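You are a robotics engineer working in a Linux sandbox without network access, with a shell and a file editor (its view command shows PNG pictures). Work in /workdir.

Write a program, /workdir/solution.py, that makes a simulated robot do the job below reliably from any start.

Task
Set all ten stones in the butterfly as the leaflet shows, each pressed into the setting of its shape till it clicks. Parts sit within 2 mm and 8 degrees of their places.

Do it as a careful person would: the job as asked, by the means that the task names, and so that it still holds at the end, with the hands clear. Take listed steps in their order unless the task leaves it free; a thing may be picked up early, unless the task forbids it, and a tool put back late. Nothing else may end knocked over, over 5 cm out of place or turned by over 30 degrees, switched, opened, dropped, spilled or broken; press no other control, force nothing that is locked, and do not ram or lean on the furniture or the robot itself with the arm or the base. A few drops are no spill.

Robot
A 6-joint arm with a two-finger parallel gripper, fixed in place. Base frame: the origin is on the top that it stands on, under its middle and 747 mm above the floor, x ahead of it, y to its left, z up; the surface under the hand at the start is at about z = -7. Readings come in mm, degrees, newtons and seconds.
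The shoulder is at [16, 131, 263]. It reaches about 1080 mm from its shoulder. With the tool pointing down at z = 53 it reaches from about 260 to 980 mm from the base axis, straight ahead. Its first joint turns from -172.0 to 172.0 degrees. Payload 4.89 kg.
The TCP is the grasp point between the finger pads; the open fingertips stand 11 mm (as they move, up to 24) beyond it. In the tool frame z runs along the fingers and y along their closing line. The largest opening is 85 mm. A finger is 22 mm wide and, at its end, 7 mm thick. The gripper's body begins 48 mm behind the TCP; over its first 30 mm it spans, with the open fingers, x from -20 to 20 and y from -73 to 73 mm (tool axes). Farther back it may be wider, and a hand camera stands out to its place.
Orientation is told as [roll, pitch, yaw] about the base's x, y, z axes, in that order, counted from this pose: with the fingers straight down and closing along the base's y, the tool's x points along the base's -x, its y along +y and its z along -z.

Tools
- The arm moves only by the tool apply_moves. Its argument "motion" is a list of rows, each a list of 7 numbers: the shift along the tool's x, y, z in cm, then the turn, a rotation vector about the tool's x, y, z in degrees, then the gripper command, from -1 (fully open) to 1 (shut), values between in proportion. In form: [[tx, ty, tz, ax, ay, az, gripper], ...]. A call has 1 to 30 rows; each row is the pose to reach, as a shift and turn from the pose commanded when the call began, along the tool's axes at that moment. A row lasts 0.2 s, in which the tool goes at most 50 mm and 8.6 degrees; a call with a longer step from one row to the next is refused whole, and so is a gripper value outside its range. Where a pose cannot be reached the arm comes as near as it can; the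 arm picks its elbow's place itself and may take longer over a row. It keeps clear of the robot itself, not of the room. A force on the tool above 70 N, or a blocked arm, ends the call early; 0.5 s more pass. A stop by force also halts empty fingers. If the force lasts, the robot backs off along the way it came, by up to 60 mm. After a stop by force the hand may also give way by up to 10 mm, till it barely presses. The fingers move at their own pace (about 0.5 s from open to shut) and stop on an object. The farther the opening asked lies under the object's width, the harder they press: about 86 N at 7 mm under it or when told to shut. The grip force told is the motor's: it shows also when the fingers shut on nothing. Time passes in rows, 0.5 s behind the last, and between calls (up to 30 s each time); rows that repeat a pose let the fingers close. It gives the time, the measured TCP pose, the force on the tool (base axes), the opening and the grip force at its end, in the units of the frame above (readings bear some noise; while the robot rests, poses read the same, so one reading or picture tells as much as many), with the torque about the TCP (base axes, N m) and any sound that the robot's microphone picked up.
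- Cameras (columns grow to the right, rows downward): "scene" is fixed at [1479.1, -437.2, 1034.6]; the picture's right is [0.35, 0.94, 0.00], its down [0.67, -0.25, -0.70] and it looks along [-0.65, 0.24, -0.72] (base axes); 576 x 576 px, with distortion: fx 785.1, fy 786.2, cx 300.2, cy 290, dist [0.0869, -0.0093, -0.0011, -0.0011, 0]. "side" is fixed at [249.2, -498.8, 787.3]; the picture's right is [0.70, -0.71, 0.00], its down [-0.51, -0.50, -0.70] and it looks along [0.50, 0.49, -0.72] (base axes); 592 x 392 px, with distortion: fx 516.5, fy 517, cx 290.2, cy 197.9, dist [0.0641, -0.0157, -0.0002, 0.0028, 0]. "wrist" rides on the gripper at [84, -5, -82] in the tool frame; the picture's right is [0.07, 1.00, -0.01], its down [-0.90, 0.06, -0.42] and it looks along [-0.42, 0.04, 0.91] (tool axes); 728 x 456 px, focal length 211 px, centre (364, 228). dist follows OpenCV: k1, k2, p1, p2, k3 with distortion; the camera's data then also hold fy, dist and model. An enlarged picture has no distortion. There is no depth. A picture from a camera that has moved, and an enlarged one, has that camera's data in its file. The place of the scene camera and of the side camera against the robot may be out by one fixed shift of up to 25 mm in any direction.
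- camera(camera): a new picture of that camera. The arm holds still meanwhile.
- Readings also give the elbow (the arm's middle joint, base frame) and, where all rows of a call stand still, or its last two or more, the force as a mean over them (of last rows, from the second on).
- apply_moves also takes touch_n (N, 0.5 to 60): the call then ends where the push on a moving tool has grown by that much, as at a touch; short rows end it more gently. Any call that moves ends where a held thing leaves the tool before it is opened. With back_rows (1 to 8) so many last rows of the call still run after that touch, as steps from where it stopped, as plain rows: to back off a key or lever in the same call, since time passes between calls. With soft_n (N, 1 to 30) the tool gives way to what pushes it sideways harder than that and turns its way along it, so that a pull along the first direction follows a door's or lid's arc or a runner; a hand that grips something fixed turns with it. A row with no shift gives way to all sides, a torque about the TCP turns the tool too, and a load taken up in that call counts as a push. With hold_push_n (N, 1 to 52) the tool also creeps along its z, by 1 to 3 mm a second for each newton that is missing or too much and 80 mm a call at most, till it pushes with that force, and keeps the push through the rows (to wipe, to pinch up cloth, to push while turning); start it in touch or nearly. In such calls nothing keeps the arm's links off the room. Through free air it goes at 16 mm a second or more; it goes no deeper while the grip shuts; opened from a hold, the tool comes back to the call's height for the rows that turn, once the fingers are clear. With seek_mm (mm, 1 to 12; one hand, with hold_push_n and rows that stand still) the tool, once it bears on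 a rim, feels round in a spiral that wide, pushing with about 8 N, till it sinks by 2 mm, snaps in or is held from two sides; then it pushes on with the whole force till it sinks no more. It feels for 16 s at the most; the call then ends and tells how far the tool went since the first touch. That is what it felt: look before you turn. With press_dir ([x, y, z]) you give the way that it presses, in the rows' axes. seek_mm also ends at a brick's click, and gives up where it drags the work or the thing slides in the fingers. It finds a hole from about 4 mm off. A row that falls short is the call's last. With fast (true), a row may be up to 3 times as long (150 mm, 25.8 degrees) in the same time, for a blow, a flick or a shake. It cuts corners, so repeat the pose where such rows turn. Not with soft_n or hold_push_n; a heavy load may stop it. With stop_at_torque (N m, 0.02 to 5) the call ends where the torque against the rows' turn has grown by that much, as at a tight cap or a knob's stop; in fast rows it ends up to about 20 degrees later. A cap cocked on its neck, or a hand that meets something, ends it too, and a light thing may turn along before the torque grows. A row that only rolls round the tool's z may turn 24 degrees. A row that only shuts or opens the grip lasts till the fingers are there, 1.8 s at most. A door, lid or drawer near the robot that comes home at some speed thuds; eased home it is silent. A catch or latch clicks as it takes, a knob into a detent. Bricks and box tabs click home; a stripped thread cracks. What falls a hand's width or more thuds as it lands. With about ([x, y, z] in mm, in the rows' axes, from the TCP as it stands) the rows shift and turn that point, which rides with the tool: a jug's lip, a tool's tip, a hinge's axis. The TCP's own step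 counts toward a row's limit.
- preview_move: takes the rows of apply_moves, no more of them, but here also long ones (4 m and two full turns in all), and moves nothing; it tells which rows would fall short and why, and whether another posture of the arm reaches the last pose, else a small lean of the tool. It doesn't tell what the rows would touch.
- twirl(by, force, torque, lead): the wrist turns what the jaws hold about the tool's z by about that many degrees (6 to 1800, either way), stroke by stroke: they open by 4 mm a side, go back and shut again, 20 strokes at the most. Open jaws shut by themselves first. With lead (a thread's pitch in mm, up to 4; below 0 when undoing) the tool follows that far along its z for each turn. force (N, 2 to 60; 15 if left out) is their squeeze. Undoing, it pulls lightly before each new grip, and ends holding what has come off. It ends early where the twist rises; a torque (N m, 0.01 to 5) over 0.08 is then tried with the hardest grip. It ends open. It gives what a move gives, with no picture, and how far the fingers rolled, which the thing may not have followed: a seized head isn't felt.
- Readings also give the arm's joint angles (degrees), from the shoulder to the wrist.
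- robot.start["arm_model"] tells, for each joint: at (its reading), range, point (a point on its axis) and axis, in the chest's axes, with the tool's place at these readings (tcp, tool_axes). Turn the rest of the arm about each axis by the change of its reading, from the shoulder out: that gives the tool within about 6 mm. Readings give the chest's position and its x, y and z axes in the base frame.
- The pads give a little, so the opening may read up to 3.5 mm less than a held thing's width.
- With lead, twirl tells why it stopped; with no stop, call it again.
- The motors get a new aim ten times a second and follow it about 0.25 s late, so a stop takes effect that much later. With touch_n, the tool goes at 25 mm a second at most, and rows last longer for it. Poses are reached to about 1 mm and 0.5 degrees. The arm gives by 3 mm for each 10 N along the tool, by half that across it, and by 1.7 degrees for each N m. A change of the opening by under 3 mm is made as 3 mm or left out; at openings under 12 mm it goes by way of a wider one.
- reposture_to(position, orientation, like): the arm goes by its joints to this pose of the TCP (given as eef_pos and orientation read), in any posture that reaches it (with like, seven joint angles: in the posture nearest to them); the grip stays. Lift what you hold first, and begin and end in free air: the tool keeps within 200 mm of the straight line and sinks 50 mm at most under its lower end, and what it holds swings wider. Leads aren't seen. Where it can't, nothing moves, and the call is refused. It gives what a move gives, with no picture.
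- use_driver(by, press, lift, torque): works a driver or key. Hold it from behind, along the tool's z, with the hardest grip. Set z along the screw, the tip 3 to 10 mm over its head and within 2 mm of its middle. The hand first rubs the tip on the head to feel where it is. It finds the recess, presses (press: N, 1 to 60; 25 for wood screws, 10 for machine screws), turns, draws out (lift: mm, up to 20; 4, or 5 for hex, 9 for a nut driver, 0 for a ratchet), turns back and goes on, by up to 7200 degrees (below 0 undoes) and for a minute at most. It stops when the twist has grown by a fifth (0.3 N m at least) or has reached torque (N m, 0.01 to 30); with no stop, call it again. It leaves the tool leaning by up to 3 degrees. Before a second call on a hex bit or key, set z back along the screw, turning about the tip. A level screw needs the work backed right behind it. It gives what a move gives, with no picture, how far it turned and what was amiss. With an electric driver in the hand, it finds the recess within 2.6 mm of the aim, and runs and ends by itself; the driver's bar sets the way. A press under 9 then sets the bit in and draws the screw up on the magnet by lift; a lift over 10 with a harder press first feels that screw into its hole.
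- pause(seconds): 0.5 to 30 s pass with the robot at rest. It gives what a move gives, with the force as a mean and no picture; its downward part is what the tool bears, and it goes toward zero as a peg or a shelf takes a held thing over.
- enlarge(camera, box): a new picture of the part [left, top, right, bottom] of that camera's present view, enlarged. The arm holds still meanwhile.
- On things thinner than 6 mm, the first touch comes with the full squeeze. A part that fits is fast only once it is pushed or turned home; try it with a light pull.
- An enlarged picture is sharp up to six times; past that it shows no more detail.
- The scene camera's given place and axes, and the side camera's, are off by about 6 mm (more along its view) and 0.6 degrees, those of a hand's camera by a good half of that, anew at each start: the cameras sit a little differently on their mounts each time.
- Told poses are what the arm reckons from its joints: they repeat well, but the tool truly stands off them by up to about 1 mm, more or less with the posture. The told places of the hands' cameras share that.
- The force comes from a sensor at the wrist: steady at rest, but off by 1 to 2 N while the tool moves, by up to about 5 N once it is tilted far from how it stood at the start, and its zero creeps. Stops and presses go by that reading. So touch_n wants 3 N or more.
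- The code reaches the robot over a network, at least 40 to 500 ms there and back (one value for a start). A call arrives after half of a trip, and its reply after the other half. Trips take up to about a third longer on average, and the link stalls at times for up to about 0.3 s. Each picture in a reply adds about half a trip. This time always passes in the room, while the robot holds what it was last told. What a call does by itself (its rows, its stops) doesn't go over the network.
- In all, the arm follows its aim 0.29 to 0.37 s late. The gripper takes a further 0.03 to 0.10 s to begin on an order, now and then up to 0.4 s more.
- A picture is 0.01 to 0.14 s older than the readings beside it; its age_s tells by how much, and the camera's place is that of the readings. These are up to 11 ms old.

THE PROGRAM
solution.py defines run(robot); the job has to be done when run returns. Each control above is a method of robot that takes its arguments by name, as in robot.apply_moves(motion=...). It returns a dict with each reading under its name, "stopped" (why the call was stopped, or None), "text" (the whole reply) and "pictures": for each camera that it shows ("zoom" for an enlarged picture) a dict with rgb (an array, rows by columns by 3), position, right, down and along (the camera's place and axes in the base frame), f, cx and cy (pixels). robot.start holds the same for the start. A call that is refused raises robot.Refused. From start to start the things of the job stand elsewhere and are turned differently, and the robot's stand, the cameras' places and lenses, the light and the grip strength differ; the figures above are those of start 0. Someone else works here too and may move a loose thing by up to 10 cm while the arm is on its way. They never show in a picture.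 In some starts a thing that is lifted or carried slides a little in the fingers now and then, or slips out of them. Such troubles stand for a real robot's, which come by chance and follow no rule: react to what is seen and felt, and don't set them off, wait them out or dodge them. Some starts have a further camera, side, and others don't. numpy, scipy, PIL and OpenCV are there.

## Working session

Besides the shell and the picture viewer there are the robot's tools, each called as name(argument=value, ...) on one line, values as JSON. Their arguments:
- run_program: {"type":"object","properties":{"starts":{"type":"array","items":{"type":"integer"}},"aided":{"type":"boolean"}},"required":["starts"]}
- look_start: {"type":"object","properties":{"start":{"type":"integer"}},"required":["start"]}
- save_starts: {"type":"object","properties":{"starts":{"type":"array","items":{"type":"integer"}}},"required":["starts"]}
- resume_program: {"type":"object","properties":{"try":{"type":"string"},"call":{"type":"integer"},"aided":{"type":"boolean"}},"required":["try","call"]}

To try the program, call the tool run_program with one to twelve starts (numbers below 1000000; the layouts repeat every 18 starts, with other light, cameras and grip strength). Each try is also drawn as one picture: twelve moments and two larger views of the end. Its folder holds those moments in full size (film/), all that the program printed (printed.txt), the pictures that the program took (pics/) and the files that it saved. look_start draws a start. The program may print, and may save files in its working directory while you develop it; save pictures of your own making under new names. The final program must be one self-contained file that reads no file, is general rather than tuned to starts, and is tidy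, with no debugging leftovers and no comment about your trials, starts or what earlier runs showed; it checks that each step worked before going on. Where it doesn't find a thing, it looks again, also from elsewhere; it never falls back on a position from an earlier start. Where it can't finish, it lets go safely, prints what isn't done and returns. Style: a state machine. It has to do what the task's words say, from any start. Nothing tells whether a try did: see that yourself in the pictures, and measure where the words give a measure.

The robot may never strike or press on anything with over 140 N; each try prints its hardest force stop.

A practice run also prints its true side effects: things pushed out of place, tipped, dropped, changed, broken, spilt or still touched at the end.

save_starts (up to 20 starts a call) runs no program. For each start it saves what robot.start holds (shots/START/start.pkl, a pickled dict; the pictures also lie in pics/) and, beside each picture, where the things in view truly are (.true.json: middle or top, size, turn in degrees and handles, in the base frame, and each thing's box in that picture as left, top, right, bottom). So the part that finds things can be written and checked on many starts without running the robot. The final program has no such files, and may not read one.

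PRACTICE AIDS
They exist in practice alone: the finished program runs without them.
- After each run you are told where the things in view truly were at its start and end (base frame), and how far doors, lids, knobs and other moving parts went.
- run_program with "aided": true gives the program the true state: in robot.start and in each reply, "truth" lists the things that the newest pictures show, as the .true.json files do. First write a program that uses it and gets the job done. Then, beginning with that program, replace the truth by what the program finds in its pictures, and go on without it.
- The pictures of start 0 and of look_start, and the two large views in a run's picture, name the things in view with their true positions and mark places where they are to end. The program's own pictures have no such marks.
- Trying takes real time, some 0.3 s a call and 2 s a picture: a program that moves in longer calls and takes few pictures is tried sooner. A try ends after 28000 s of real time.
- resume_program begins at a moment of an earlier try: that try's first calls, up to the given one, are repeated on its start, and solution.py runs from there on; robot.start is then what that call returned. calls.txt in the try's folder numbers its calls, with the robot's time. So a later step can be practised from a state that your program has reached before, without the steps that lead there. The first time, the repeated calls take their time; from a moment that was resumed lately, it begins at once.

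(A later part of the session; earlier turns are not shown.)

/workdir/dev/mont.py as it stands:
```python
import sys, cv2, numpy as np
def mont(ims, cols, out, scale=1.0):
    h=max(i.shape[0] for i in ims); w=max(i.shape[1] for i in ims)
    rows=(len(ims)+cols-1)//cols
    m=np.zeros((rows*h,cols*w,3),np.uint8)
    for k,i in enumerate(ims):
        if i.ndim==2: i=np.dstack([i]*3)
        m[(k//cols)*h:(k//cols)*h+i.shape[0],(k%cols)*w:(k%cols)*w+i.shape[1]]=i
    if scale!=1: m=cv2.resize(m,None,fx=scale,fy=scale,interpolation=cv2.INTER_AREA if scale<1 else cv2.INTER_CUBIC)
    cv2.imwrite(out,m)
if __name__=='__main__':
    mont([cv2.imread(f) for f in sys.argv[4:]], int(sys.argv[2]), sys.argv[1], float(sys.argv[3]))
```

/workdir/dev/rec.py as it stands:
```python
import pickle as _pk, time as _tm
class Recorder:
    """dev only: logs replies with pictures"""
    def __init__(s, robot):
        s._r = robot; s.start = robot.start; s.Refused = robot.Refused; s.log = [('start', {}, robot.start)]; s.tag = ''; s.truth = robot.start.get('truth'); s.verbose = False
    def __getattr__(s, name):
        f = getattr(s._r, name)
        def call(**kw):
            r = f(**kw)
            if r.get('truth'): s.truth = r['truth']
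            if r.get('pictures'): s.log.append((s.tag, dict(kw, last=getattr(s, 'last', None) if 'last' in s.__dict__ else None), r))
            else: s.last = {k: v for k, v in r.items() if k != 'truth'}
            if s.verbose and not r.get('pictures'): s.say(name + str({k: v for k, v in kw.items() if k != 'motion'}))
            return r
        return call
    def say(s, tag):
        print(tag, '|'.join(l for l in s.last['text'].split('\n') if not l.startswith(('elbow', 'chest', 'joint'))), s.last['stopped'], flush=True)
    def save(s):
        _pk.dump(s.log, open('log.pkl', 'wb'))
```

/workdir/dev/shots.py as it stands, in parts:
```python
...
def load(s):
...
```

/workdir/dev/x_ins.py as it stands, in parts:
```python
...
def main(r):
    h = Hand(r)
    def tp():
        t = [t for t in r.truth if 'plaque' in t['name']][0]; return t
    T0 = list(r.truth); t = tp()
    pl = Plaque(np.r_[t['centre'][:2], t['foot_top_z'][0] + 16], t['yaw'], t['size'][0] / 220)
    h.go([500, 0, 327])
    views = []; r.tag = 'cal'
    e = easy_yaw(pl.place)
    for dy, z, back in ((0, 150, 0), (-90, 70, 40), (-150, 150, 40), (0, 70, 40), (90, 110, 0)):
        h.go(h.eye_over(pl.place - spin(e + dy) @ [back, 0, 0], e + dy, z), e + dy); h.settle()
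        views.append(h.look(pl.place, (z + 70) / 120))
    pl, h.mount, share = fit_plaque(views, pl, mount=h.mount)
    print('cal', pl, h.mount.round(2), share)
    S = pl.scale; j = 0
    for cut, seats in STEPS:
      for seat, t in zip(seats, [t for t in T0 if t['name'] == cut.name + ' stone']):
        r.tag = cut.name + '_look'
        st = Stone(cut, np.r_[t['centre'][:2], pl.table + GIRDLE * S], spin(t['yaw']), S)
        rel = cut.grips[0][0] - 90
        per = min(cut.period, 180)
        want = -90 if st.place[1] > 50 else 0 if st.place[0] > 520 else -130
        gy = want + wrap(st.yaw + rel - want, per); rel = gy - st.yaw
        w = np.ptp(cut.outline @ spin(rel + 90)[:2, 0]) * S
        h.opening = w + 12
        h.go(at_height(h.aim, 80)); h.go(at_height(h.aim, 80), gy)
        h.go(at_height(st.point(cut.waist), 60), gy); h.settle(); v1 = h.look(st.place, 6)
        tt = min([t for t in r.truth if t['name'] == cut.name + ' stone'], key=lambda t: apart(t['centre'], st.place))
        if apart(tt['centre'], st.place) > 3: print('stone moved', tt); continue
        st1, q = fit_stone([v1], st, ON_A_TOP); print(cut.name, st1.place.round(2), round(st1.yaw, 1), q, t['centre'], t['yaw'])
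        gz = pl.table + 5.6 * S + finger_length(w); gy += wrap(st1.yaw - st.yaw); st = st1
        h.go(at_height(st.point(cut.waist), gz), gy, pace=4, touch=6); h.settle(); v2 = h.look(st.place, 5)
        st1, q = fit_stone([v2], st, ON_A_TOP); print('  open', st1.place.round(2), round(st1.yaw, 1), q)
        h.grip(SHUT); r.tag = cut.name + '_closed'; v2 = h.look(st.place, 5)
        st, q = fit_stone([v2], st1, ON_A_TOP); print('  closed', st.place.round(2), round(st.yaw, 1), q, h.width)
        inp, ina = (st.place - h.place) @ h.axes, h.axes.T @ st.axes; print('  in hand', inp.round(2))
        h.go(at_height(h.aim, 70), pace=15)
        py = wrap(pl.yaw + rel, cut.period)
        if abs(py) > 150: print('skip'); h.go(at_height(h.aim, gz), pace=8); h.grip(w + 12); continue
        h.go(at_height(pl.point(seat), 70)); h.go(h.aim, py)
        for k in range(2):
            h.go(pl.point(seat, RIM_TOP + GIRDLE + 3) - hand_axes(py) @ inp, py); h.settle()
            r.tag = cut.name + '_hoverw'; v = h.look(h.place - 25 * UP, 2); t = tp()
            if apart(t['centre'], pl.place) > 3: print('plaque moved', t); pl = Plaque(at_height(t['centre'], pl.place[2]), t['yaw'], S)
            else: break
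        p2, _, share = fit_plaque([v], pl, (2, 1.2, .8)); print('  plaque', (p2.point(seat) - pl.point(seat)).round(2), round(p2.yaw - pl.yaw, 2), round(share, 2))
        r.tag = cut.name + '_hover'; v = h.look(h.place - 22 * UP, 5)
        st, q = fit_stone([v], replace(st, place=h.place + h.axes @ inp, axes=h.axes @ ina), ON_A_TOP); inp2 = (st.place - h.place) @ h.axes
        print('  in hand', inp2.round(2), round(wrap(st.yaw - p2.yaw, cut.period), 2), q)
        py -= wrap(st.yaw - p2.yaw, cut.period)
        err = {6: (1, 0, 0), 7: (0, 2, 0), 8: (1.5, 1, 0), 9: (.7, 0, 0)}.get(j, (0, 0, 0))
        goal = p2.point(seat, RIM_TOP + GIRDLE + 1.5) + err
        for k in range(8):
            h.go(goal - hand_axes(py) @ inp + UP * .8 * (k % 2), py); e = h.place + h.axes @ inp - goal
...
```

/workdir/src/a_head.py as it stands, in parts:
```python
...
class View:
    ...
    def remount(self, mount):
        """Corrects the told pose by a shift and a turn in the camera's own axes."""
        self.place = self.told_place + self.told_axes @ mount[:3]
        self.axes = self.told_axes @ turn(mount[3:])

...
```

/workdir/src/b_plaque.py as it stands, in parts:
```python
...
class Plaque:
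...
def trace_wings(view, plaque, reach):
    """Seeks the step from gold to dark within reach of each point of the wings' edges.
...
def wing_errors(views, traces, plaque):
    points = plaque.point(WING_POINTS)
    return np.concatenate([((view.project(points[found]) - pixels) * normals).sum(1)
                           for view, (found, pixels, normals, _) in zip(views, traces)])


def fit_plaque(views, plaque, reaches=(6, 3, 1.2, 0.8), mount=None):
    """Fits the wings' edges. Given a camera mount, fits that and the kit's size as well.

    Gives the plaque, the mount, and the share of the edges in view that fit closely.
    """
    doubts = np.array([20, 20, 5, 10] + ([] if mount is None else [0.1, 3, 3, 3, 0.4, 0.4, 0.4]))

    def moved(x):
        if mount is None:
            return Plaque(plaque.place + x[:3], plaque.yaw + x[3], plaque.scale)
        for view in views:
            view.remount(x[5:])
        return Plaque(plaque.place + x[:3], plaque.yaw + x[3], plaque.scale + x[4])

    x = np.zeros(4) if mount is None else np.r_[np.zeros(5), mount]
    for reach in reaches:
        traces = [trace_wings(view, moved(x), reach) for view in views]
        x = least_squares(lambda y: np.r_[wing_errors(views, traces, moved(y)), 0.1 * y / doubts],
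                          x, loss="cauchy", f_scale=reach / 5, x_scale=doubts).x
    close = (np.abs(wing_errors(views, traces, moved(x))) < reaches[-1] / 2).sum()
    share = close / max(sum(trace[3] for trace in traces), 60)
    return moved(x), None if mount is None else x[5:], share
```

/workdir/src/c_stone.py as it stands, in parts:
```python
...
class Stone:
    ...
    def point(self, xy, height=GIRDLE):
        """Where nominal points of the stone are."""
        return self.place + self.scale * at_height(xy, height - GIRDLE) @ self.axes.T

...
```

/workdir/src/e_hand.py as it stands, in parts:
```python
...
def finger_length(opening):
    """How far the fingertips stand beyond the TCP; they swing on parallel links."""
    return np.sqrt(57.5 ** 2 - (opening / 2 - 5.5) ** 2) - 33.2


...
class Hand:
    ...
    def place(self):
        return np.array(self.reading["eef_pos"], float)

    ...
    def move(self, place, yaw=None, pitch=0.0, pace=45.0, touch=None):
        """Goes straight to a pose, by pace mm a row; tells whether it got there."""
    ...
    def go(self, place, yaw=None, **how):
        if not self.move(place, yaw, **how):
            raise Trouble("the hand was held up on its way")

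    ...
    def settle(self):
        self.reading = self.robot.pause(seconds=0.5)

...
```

run_program(starts=[0], aided=true)

```text
start 0: the program crashed; ended at 42 s after 28 calls; force stops 0; side effects: none; picture: runs/011_start0/film.png
truly, at the start (base frame, mm): butterfly plaque middle [727.0, -20.0, 3.0], turned -177.0 degrees; long stone middle [801.0, 130.0, 0.0], turned -180.0 degrees; hexagon stone middle [515.0, -77.0, 0.0], turned 95.0 degrees; oval stone middle [944.0, -179.0, 0.0], turned -170.0 degrees; oval stone middle [564.0, -5.0, 0.0], turned -10.0 degrees; drop stone middle [811.0, -174.0, 0.0], turned 134.0 degrees; drop stone middle [500.0, 110.0, 0.0], turned 4.0 degrees; round stone middle [441.0, -12.0, 0.0], turned -83.0 degrees; round stone middle [706.0, -203.0, 0.0], turned 107.0 degrees; square stone middle [896.0, -18.0, 0.0], turned 149.0 degrees; square stone middle [903.0, -158.0, 0.0], turned -48.0 degrees; leaflet middle [615.0, 265.0, 119.0], turned 2.0 degrees; candle middle [325.0, 211.0, 42.0], turned 2.0 degrees; fish figure middle [356.0, 146.0, 26.0], turned 2.0 degrees; toadstool figure middle [359.0, 76.0, 29.0], turned 2.0 degrees; candle middle [251.0, 208.0, 42.0], turned 2.0 degrees
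truly, at the end (base frame, mm): butterfly plaque middle [727.0, -20.0, 3.0], turned -177.0 degrees; long stone middle [802.0, 130.0, 0.0], turned 179.0 degrees; hexagon stone middle [515.0, -77.0, 0.0], turned 95.0 degrees; oval stone middle [944.0, -179.0, 0.0], turned -170.0 degrees; oval stone middle [564.0, -5.0, 0.0], turned -10.0 degrees; drop stone middle [811.0, -174.0, 0.0], turned 134.0 degrees; drop stone middle [500.0, 110.0, 0.0], turned 4.0 degrees; round stone middle [441.0, -12.0, 0.0], turned -83.0 degrees; round stone middle [706.0, -203.0, 0.0], turned 107.0 degrees; square stone middle [896.0, -18.0, 0.0], turned 149.0 degrees; square stone middle [903.0, -158.0, 0.0], turned -48.0 degrees; leaflet middle [615.0, 265.0, 119.0], turned 2.0 degrees; toadstool figure middle [359.0, 76.0, 29.0], turned 2.0 degrees; fish figure middle [356.0, 146.0, 26.0], turned 2.0 degrees
cal Plaque(place=array([726.98351121, -19.95879398,  10.63604049]), yaw=np.float64(-177.10252132557713), scale=np.float64(1.0123718110611999)) [-0.95  1.51 -0.51  0.12  0.13 -0.12] 0.971919770773639
long [801.44 129.12   3.95] -179.5 6.104070455977878 [801.0, 130.0, 0.0] -180.0
  open [801.63 129.94   3.95] 178.7 5.985240279680715
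  closed [802.41 129.34   3.95] 179.7 4.7097233740481705 0.0
  in hand [ 0.04  0.51 26.95]
Traceback (most recent call last):
  File "solution.py", line 513, in run
    try: main(r)
         ~~~~^^^
  File "solution.py", line 551, in main
    h.go(at_height(h.aim, 70), pace=15)
    ~~~~^^^^^^^^^^^^^^^^^^^^^^^^^^^^^^^
  File "solution.py", line 467, in go
    raise Trouble("the hand was held up on its way")
<run_path>.Trouble: the hand was held up on its way
```

```bash
cd /workdir && cut -c1-260 runs/011_start0/calls.txt | tail -14; python3 -c "
import pickle
L=pickle.load(open('runs/011_start0/log.pkl','rb'))
for t,k,r in L[1:]: print(t,k['last']['eef_pos'],k['last']['gripper_width'],k['last']['stopped'])
import sys; sys.path.insert(0,'dev')
from mont import mont
mont([r['pictures']['zoom']['rgb'][...,::-1] for t,k,r in L[1:]],2,'dev/m1.png',.8)
"
```

```text
15 24.4 s pause
16 24.5 s enlarge
17 26.1 s apply_moves
18 29.4 s apply_moves
19 32.5 s apply_moves
20 33.8 s apply_moves
21 34.8 s pause
22 34.9 s enlarge
23 37.5 s apply_moves
24 38.6 s pause
25 38.7 s enlarge
26 40.3 s apply_moves
27 40.4 s enlarge
28 41.5 s apply_moves
cal [811.0, -30.5, 149.8] 85.2 None
cal [724.5, -64.8, 70.0] 85.2 None
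cal [687.7, -39.4, 149.9] 85.2 None
cal [771.2, -22.8, 69.8] 85.2 None
cal [737.7, 63.5, 110.4] 85.2 None
long_look [801.4, 130.5, 60.5] 27.2 None
long_look [801.0, 129.1, 24.9] 27.2 None
long_closed [801.9, 129.3, 30.9] 0.0 None
```

View /workdir/dev/m1.png

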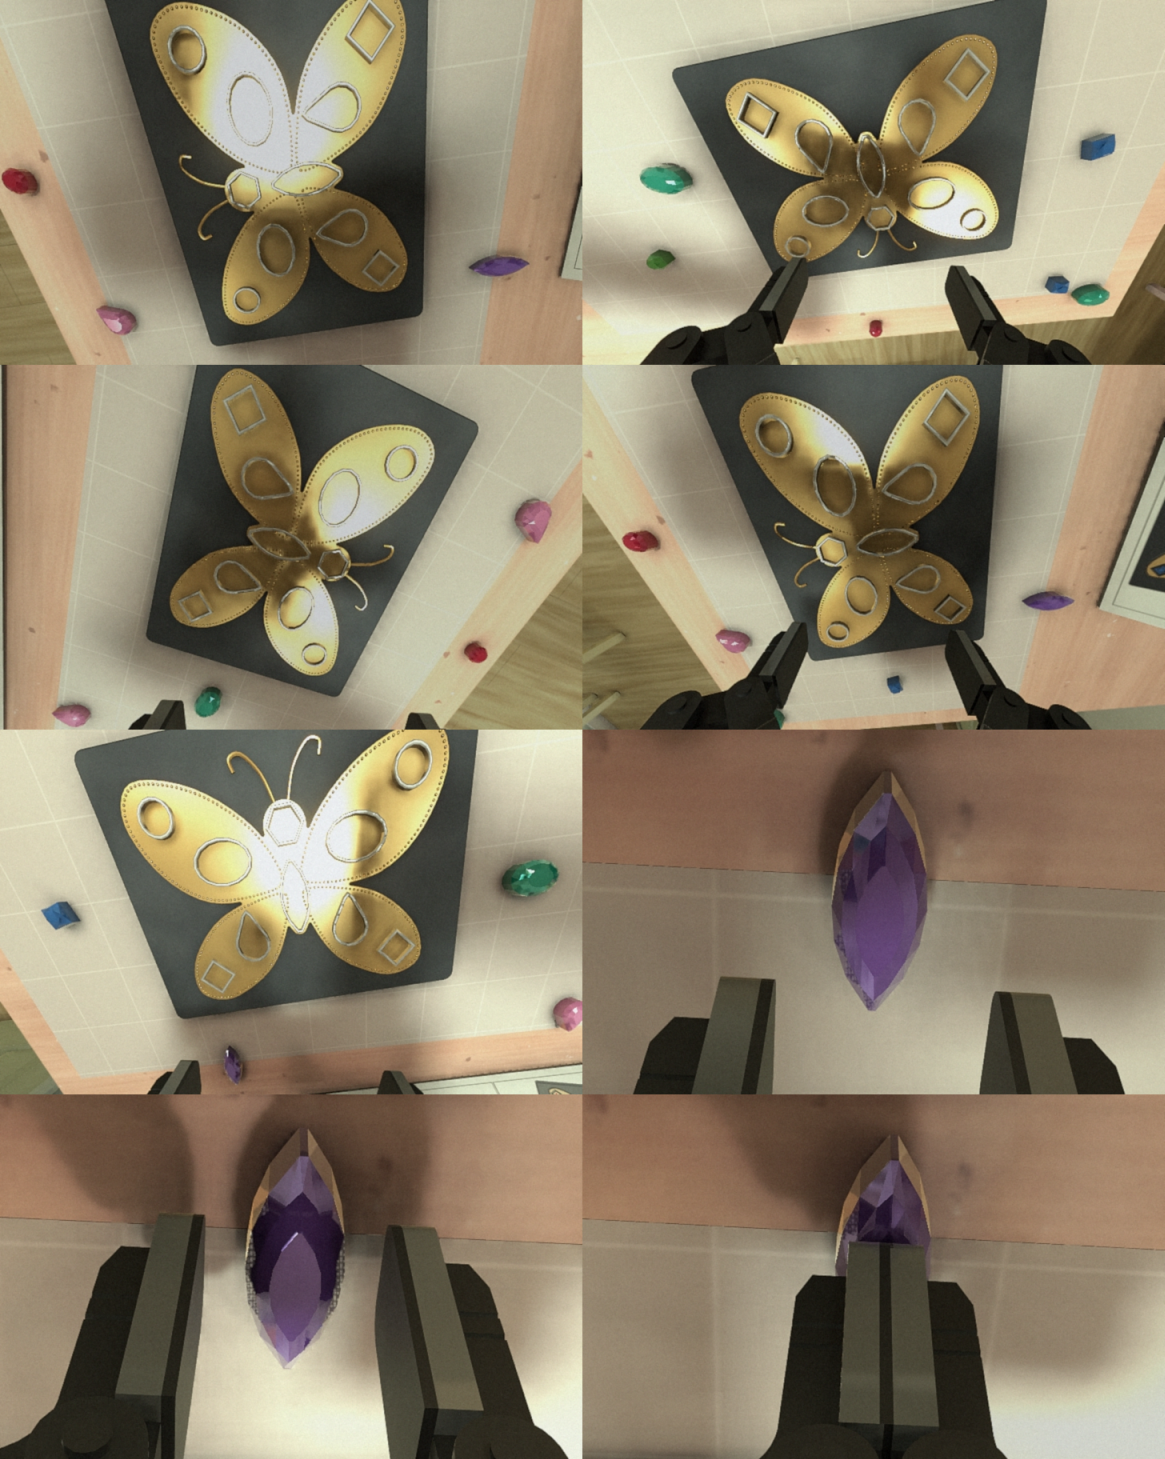

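```bash
cd /workdir && python3 - <<'EOF'
s=open('dev/x_ins.py').read()
s=s.replace("""    S = pl.scale; j = 0
""","""    S = pl.scale; j = 0
    h.opening = 0
    h.go(pl.point((0, -62), 70), 0); h.go(pl.point((0, -62), 14 + 24 + 5), 0); h.settle()
    h.move(pl.point((0, -62), 14 + 24 - 6), pace=.5, touch=4); h.settle(); r.say('touch')
    table = h.place[2] - finger_length(0) - 14 * S; print('table', table, pl.table)
""").replace("gz = pl.table + 5.6 * S","gz = table + 5.2 * S").replace("gy, pace=4, touch=6); h.settle();","gy, pace=4, touch=6); h.settle(); r.say('down %.1f' % gz);")
open('dev/x_ins.py','w').write(s)
EOF
cat src/a_head.py src/b_plaque.py src/c_stone.py src/e_hand.py dev/rec.py dev/x_ins.py > solution.py
```

```text
(no output)
```

run_program(starts=[0], aided=true)

```text
start 0: the program crashed; ended at 28 s after 17 calls; force stops 1, the hardest at 82 N; side effects: bf plaque is still touched; picture: runs/012_start0/film.png
truly, at the start (base frame, mm): butterfly plaque middle [727.0, -20.0, 3.0], turned -177.0 degrees; long stone middle [801.0, 130.0, 0.0], turned -180.0 degrees; hexagon stone middle [515.0, -77.0, 0.0], turned 95.0 degrees; oval stone middle [944.0, -179.0, 0.0], turned -170.0 degrees; oval stone middle [564.0, -5.0, 0.0], turned -10.0 degrees; drop stone middle [811.0, -174.0, 0.0], turned 134.0 degrees; drop stone middle [500.0, 110.0, 0.0], turned 4.0 degrees; round stone middle [441.0, -12.0, 0.0], turned -83.0 degrees; round stone middle [706.0, -203.0, 0.0], turned 107.0 degrees; square stone middle [896.0, -18.0, 0.0], turned 149.0 degrees; square stone middle [903.0, -158.0, 0.0], turned -48.0 degrees; leaflet middle [615.0, 265.0, 119.0], turned 2.0 degrees; candle middle [325.0, 211.0, 42.0], turned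 2.0 degrees; fish figure middle [356.0, 146.0, 26.0], turned 2.0 degrees; toadstool figure middle [359.0, 76.0, 29.0], turned 2.0 degrees; candle middle [251.0, 208.0, 42.0], turned 2.0 degrees
truly, at the end (base frame, mm): butterfly plaque middle [727.0, -20.0, 3.0], turned -177.0 degrees; long stone middle [801.0, 130.0, 0.0], turned -180.0 degrees; hexagon stone middle [515.0, -77.0, 0.0], turned 95.0 degrees; oval stone middle [944.0, -179.0, 0.0], turned -170.0 degrees; oval stone middle [564.0, -5.0, 0.0], turned -10.0 degrees; drop stone middle [811.0, -174.0, 0.0], turned 134.0 degrees; drop stone middle [500.0, 110.0, 0.0], turned 4.0 degrees; round stone middle [441.0, -12.0, 0.0], turned -83.0 degrees; round stone middle [706.0, -203.0, 0.0], turned 107.0 degrees; square stone middle [896.0, -18.0, 0.0], turned 149.0 degrees; square stone middle [903.0, -158.0, 0.0], turned -48.0 degrees; leaflet middle [615.0, 265.0, 119.0], turned 2.0 degrees; toadstool figure middle [359.0, 76.0, 29.0], turned 2.0 degrees; fish figure middle [356.0, 146.0, 26.0], turned 2.0 degrees; lab beaker middle [333.0, -116.0, 41.0], turned 89.0 degrees; candle cup middle [296.0, 4.0, 17.0], turned 2.0 degrees
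cal Plaque(place=array([727.07381542, -20.11004193, -59.61443713]), yaw=np.float64(-177.6442905946115), scale=np.float64(1.0146958299733444)) [ -1.3  -27.91  62.81   0.17  -0.08   0.37] 0.9719679633867276
Traceback (most recent call last):
  File "solution.py", line 513, in run
    try: main(r)
         ~~~~^^^
  File "solution.py", line 531, in main
    h.go(pl.point((0, -62), 70), 0); h.go(pl.point((0, -62), 14 + 24 + 5), 0); h.settle()
    ~~~~^^^^^^^^^^^^^^^^^^^^^^^^^^^
  File "solution.py", line 467, in go
    raise Trouble("the hand was held up on its way")
<run_path>.Trouble: the hand was held up on its way
```

```bash
cd /workdir && python3 - <<'EOF'
s=open('src/b_plaque.py').read()
i=s.index('def fit_plaque')
s=s[:i]+'''def fit_plaque(views, plaque, reaches=(6, 3, 1.2, 0.8), calibrate=False):
    """Fits the wings' edges; to calibrate, also the kit's size and the views' camera mount.

    Gives the plaque, and the share of the edges in view that fit closely.
    """
    doubts = np.array([20, 20, 3, 10] + [0.1, 2, 2, 0.3, 0.3, 0.3] * calibrate)
    level = views[0].told_axes[:2]

    def moved(x):
        if calibrate:
            for view in views:
                view.remount(np.r_[x[5:7] @ level, x[7:]])
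        return Plaque(plaque.place + x[:3], plaque.yaw + x[3], plaque.scale + sum(x[4:5]))

    def misfit(x, traces, slack):
        errors = wing_errors(views, traces, moved(x))
        return np.r_[np.sign(errors) * slack * np.sqrt(np.log1p((errors / slack) ** 2)),
                     0.3 * x / doubts]

    x = np.zeros(len(doubts))
    for reach in reaches:
        traces = [trace_wings(view, moved(x), reach) for view in views]
        x = least_squares(misfit, x, args=(traces, reach / 5), x_scale=doubts, max_nfev=30).x
    close = (np.abs(wing_errors(views, traces, moved(x))) < reaches[-1] / 2).sum()
    return moved(x), close / max(sum(trace[3] for trace in traces), 60)


'''
open('src/b_plaque.py','w').write(s)
s=open('src/a_head.py').read()
s=s.replace('''        self.place = self.told_place + self.told_axes @ mount[:3]
''','''        self.mount = mount
        self.place = self.told_place + self.told_axes @ mount[:3]
''')
open('src/a_head.py','w').write(s)
s=open('dev/x_ins.py').read()
s=s.replace("pl, h.mount, share = fit_plaque(views, pl, mount=h.mount)","pl, share = fit_plaque(views, pl, calibrate=True); h.mount = views[0].mount; assert abs(pl.table+7)<4")
s=s.replace("p2, _, share","p2, share").replace("((0, 150, 0), (-90, 70, 40), (-150, 150, 40), (0, 70, 40), (90, 110, 0))","((0, 170, 0), (-90, 70, 40), (-150, 170, 100), (0, 70, 40), (90, 130, 90))")
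open('dev/x_ins.py','w').write(s)
EOF
cat src/a_head.py src/b_plaque.py src/c_stone.py src/e_hand.py dev/rec.py dev/x_ins.py > solution.py
```

```text
(no output)
```

run_program(starts=[0], aided=true)

```text
start 0: the program ran to its end; ended at 474 s after 404 calls; force stops 0; side effects: none; picture: runs/013_start0/film.png
truly, at the start (base frame, mm): butterfly plaque middle [727.0, -20.0, 3.0], turned -177.0 degrees; long stone middle [801.0, 130.0, 0.0], turned -180.0 degrees; hexagon stone middle [515.0, -77.0, 0.0], turned 95.0 degrees; oval stone middle [944.0, -179.0, 0.0], turned -170.0 degrees; oval stone middle [564.0, -5.0, 0.0], turned -10.0 degrees; drop stone middle [811.0, -174.0, 0.0], turned 134.0 degrees; drop stone middle [500.0, 110.0, 0.0], turned 4.0 degrees; round stone middle [441.0, -12.0, 0.0], turned -83.0 degrees; round stone middle [706.0, -203.0, 0.0], turned 107.0 degrees; square stone middle [896.0, -18.0, 0.0], turned 149.0 degrees; square stone middle [903.0, -158.0, 0.0], turned -48.0 degrees; leaflet middle [615.0, 265.0, 119.0], turned 2.0 degrees; candle middle [325.0, 211.0, 42.0], turned 2.0 degrees; fish figure middle [356.0, 146.0, 26.0], turned 2.0 degrees; toadstool figure middle [359.0, 76.0, 29.0], turned 2.0 degrees; candle middle [251.0, 208.0, 42.0], turned 2.0 degrees
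truly, at the end (base frame, mm): butterfly plaque middle [726.0, -18.0, 3.0], turned -178.0 degrees; long stone middle [726.0, -10.0, 16.0], turned -178.0 degrees; hexagon stone middle [727.0, -51.0, 16.0], turned -114.0 degrees; oval stone middle [768.0, -36.0, 18.0], turned -178.0 degrees; oval stone middle [685.0, -39.0, 16.0], turned 2.0 degrees; drop stone middle [759.0, 11.0, 16.0], turned -180.0 degrees; drop stone middle [691.0, 8.0, 16.0], turned -178.0 degrees; round stone middle [802.0, -63.0, 16.0], turned 56.0 degrees; round stone middle [654.0, -69.0, 16.0], turned 102.0 degrees; square stone middle [790.0, 37.0, 16.0], turned 93.0 degrees; square stone middle [658.0, 31.0, 16.0], turned -88.0 degrees; leaflet middle [615.0, 265.0, 119.0], turned 2.0 degrees; toadstool figure middle [359.0, 76.0, 29.0], turned 2.0 degrees; fish figure middle [356.0, 146.0, 26.0], turned 2.0 degrees; lab beaker middle [333.0, -116.0, 41.0], turned 89.0 degrees; candle cup middle [296.0, 4.0, 17.0], turned 2.0 degrees
ntation: [-0.2, 0.0, -43.1]|wrist_force: [-1.6, -2.9, 3.1]|mean force: [-1.0, -1.35, 1.27]|ft_torque: [-0.05, 0.04, 0.01]|gripper_width: 14.8|gripper_force: 85.7 None
apply_moves{'hold_push_n': 10} clock: 460.9|eef_pos: [659.0, 30.9, 39.2]|orientation: [-0.2, 0.0, -43.2]|wrist_force: [-5.0, -2.8, 11.1]|mean force: [-3.96, -2.99, 8.69]|ft_torque: [-0.04, 0.04, -0.01]|gripper_width: 14.8|gripper_force: 85.6|heard: snap None
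apply_moves{'hold_push_n': 20} clock: 462.8|eef_pos: [659.0, 30.9, 39.2]|orientation: [-0.3, 0.0, -43.1]|wrist_force: [-8.3, -2.5, 21.2]|mean force: [-7.57, -2.52, 19.28]|ft_torque: [-0.02, 0.13, 0.01]|gripper_width: 14.8|gripper_force: 85.7 None
apply_moves{'hold_push_n': 30} clock: 464.7|eef_pos: [659.0, 30.9, 39.2]|orientation: [-0.3, 0.0, -43.1]|wrist_force: [-11.2, -2.0, 30.7]|mean force: [-10.68, -2.07, 29.11]|ft_torque: [-0.05, 0.23, 0.02]|gripper_width: 14.8|gripper_force: 85.5 None
apply_moves{'hold_push_n': 45} clock: 466.5|eef_pos: [659.1, 30.9, 39.0]|orientation: [-0.2, -0.1, -43.2]|wrist_force: [-16.5, -1.5, 45.2]|mean force: [-15.69, -1.38, 43.16]|ft_torque: [-0.02, 0.23, -0.02]|gripper_width: 14.8|gripper_force: 85.7 None
pause{'seconds': 0.5} clock: 467.6|eef_pos: [659.1, 30.9, 38.7]|orientation: [-0.2, -0.1, -43.2]|wrist_force: [-16.2, -1.4, 44.6]|mean force: [-16.5, -1.48, 45.1]|ft_torque: [-0.06, 0.2, -0.02]|gripper_width: 14.8|gripper_force: 85.9 None
apply_moves{'hold_push_n': 2} clock: 469.6|eef_pos: [659.0, 30.8, 38.7]|orientation: [-0.2, -0.2, -43.2]|wrist_force: [-2.9, -2.8, 3.7]|mean force: [-4.55, -2.72, 8.71]|ft_torque: [-0.11, -0.09, 0.0]|gripper_width: 14.8|gripper_force: 85.3 None
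apply_moves{} clock: 471.3|eef_pos: [658.8, 31.0, 38.3]|orientation: [-0.2, -0.4, -43.1]|wrist_force: [-0.1, -0.2, 0.4]|mean force: [-0.16, -0.06, 0.56]|ft_torque: [0.02, -0.02, 0.0]|gripper_width: 21.2|gripper_force: 0.0 None
apply_moves{} clock: 472.4|eef_pos: [659.2, 32.1, 68.2]|orientation: [-0.2, -0.1, -43.1]|wrist_force: [-0.6, -0.1, -0.3]|ft_torque: [0.01, -0.09, -0.02]|gripper_width: 21.2|gripper_force: 0.1 None
[{'name': 'butterfly plaque', 'centre': [726.0, -18.0, 3.0], 'size': [222.0, 172.0, 21.0], 'yaw': -178.0, 'tilt': 0, 'foot_top_z': [-7.0, 14.0]}, {'name': 'square stone', 'centre': [790.0, 37.0, 16.0], 'size': [21.0, 21.0, 14.0], 'yaw': 93.0, 'tilt': 0, 'foot_top_z': [9.0, 23.0]}, {'name': 'square stone', 'centre': [658.0, 31.0, 16.0], 'size': [21.0, 21.0, 14.0], 'yaw': -88.0, 'tilt': 0, 'foot_top_z': [9.0, 23.0]}]
```

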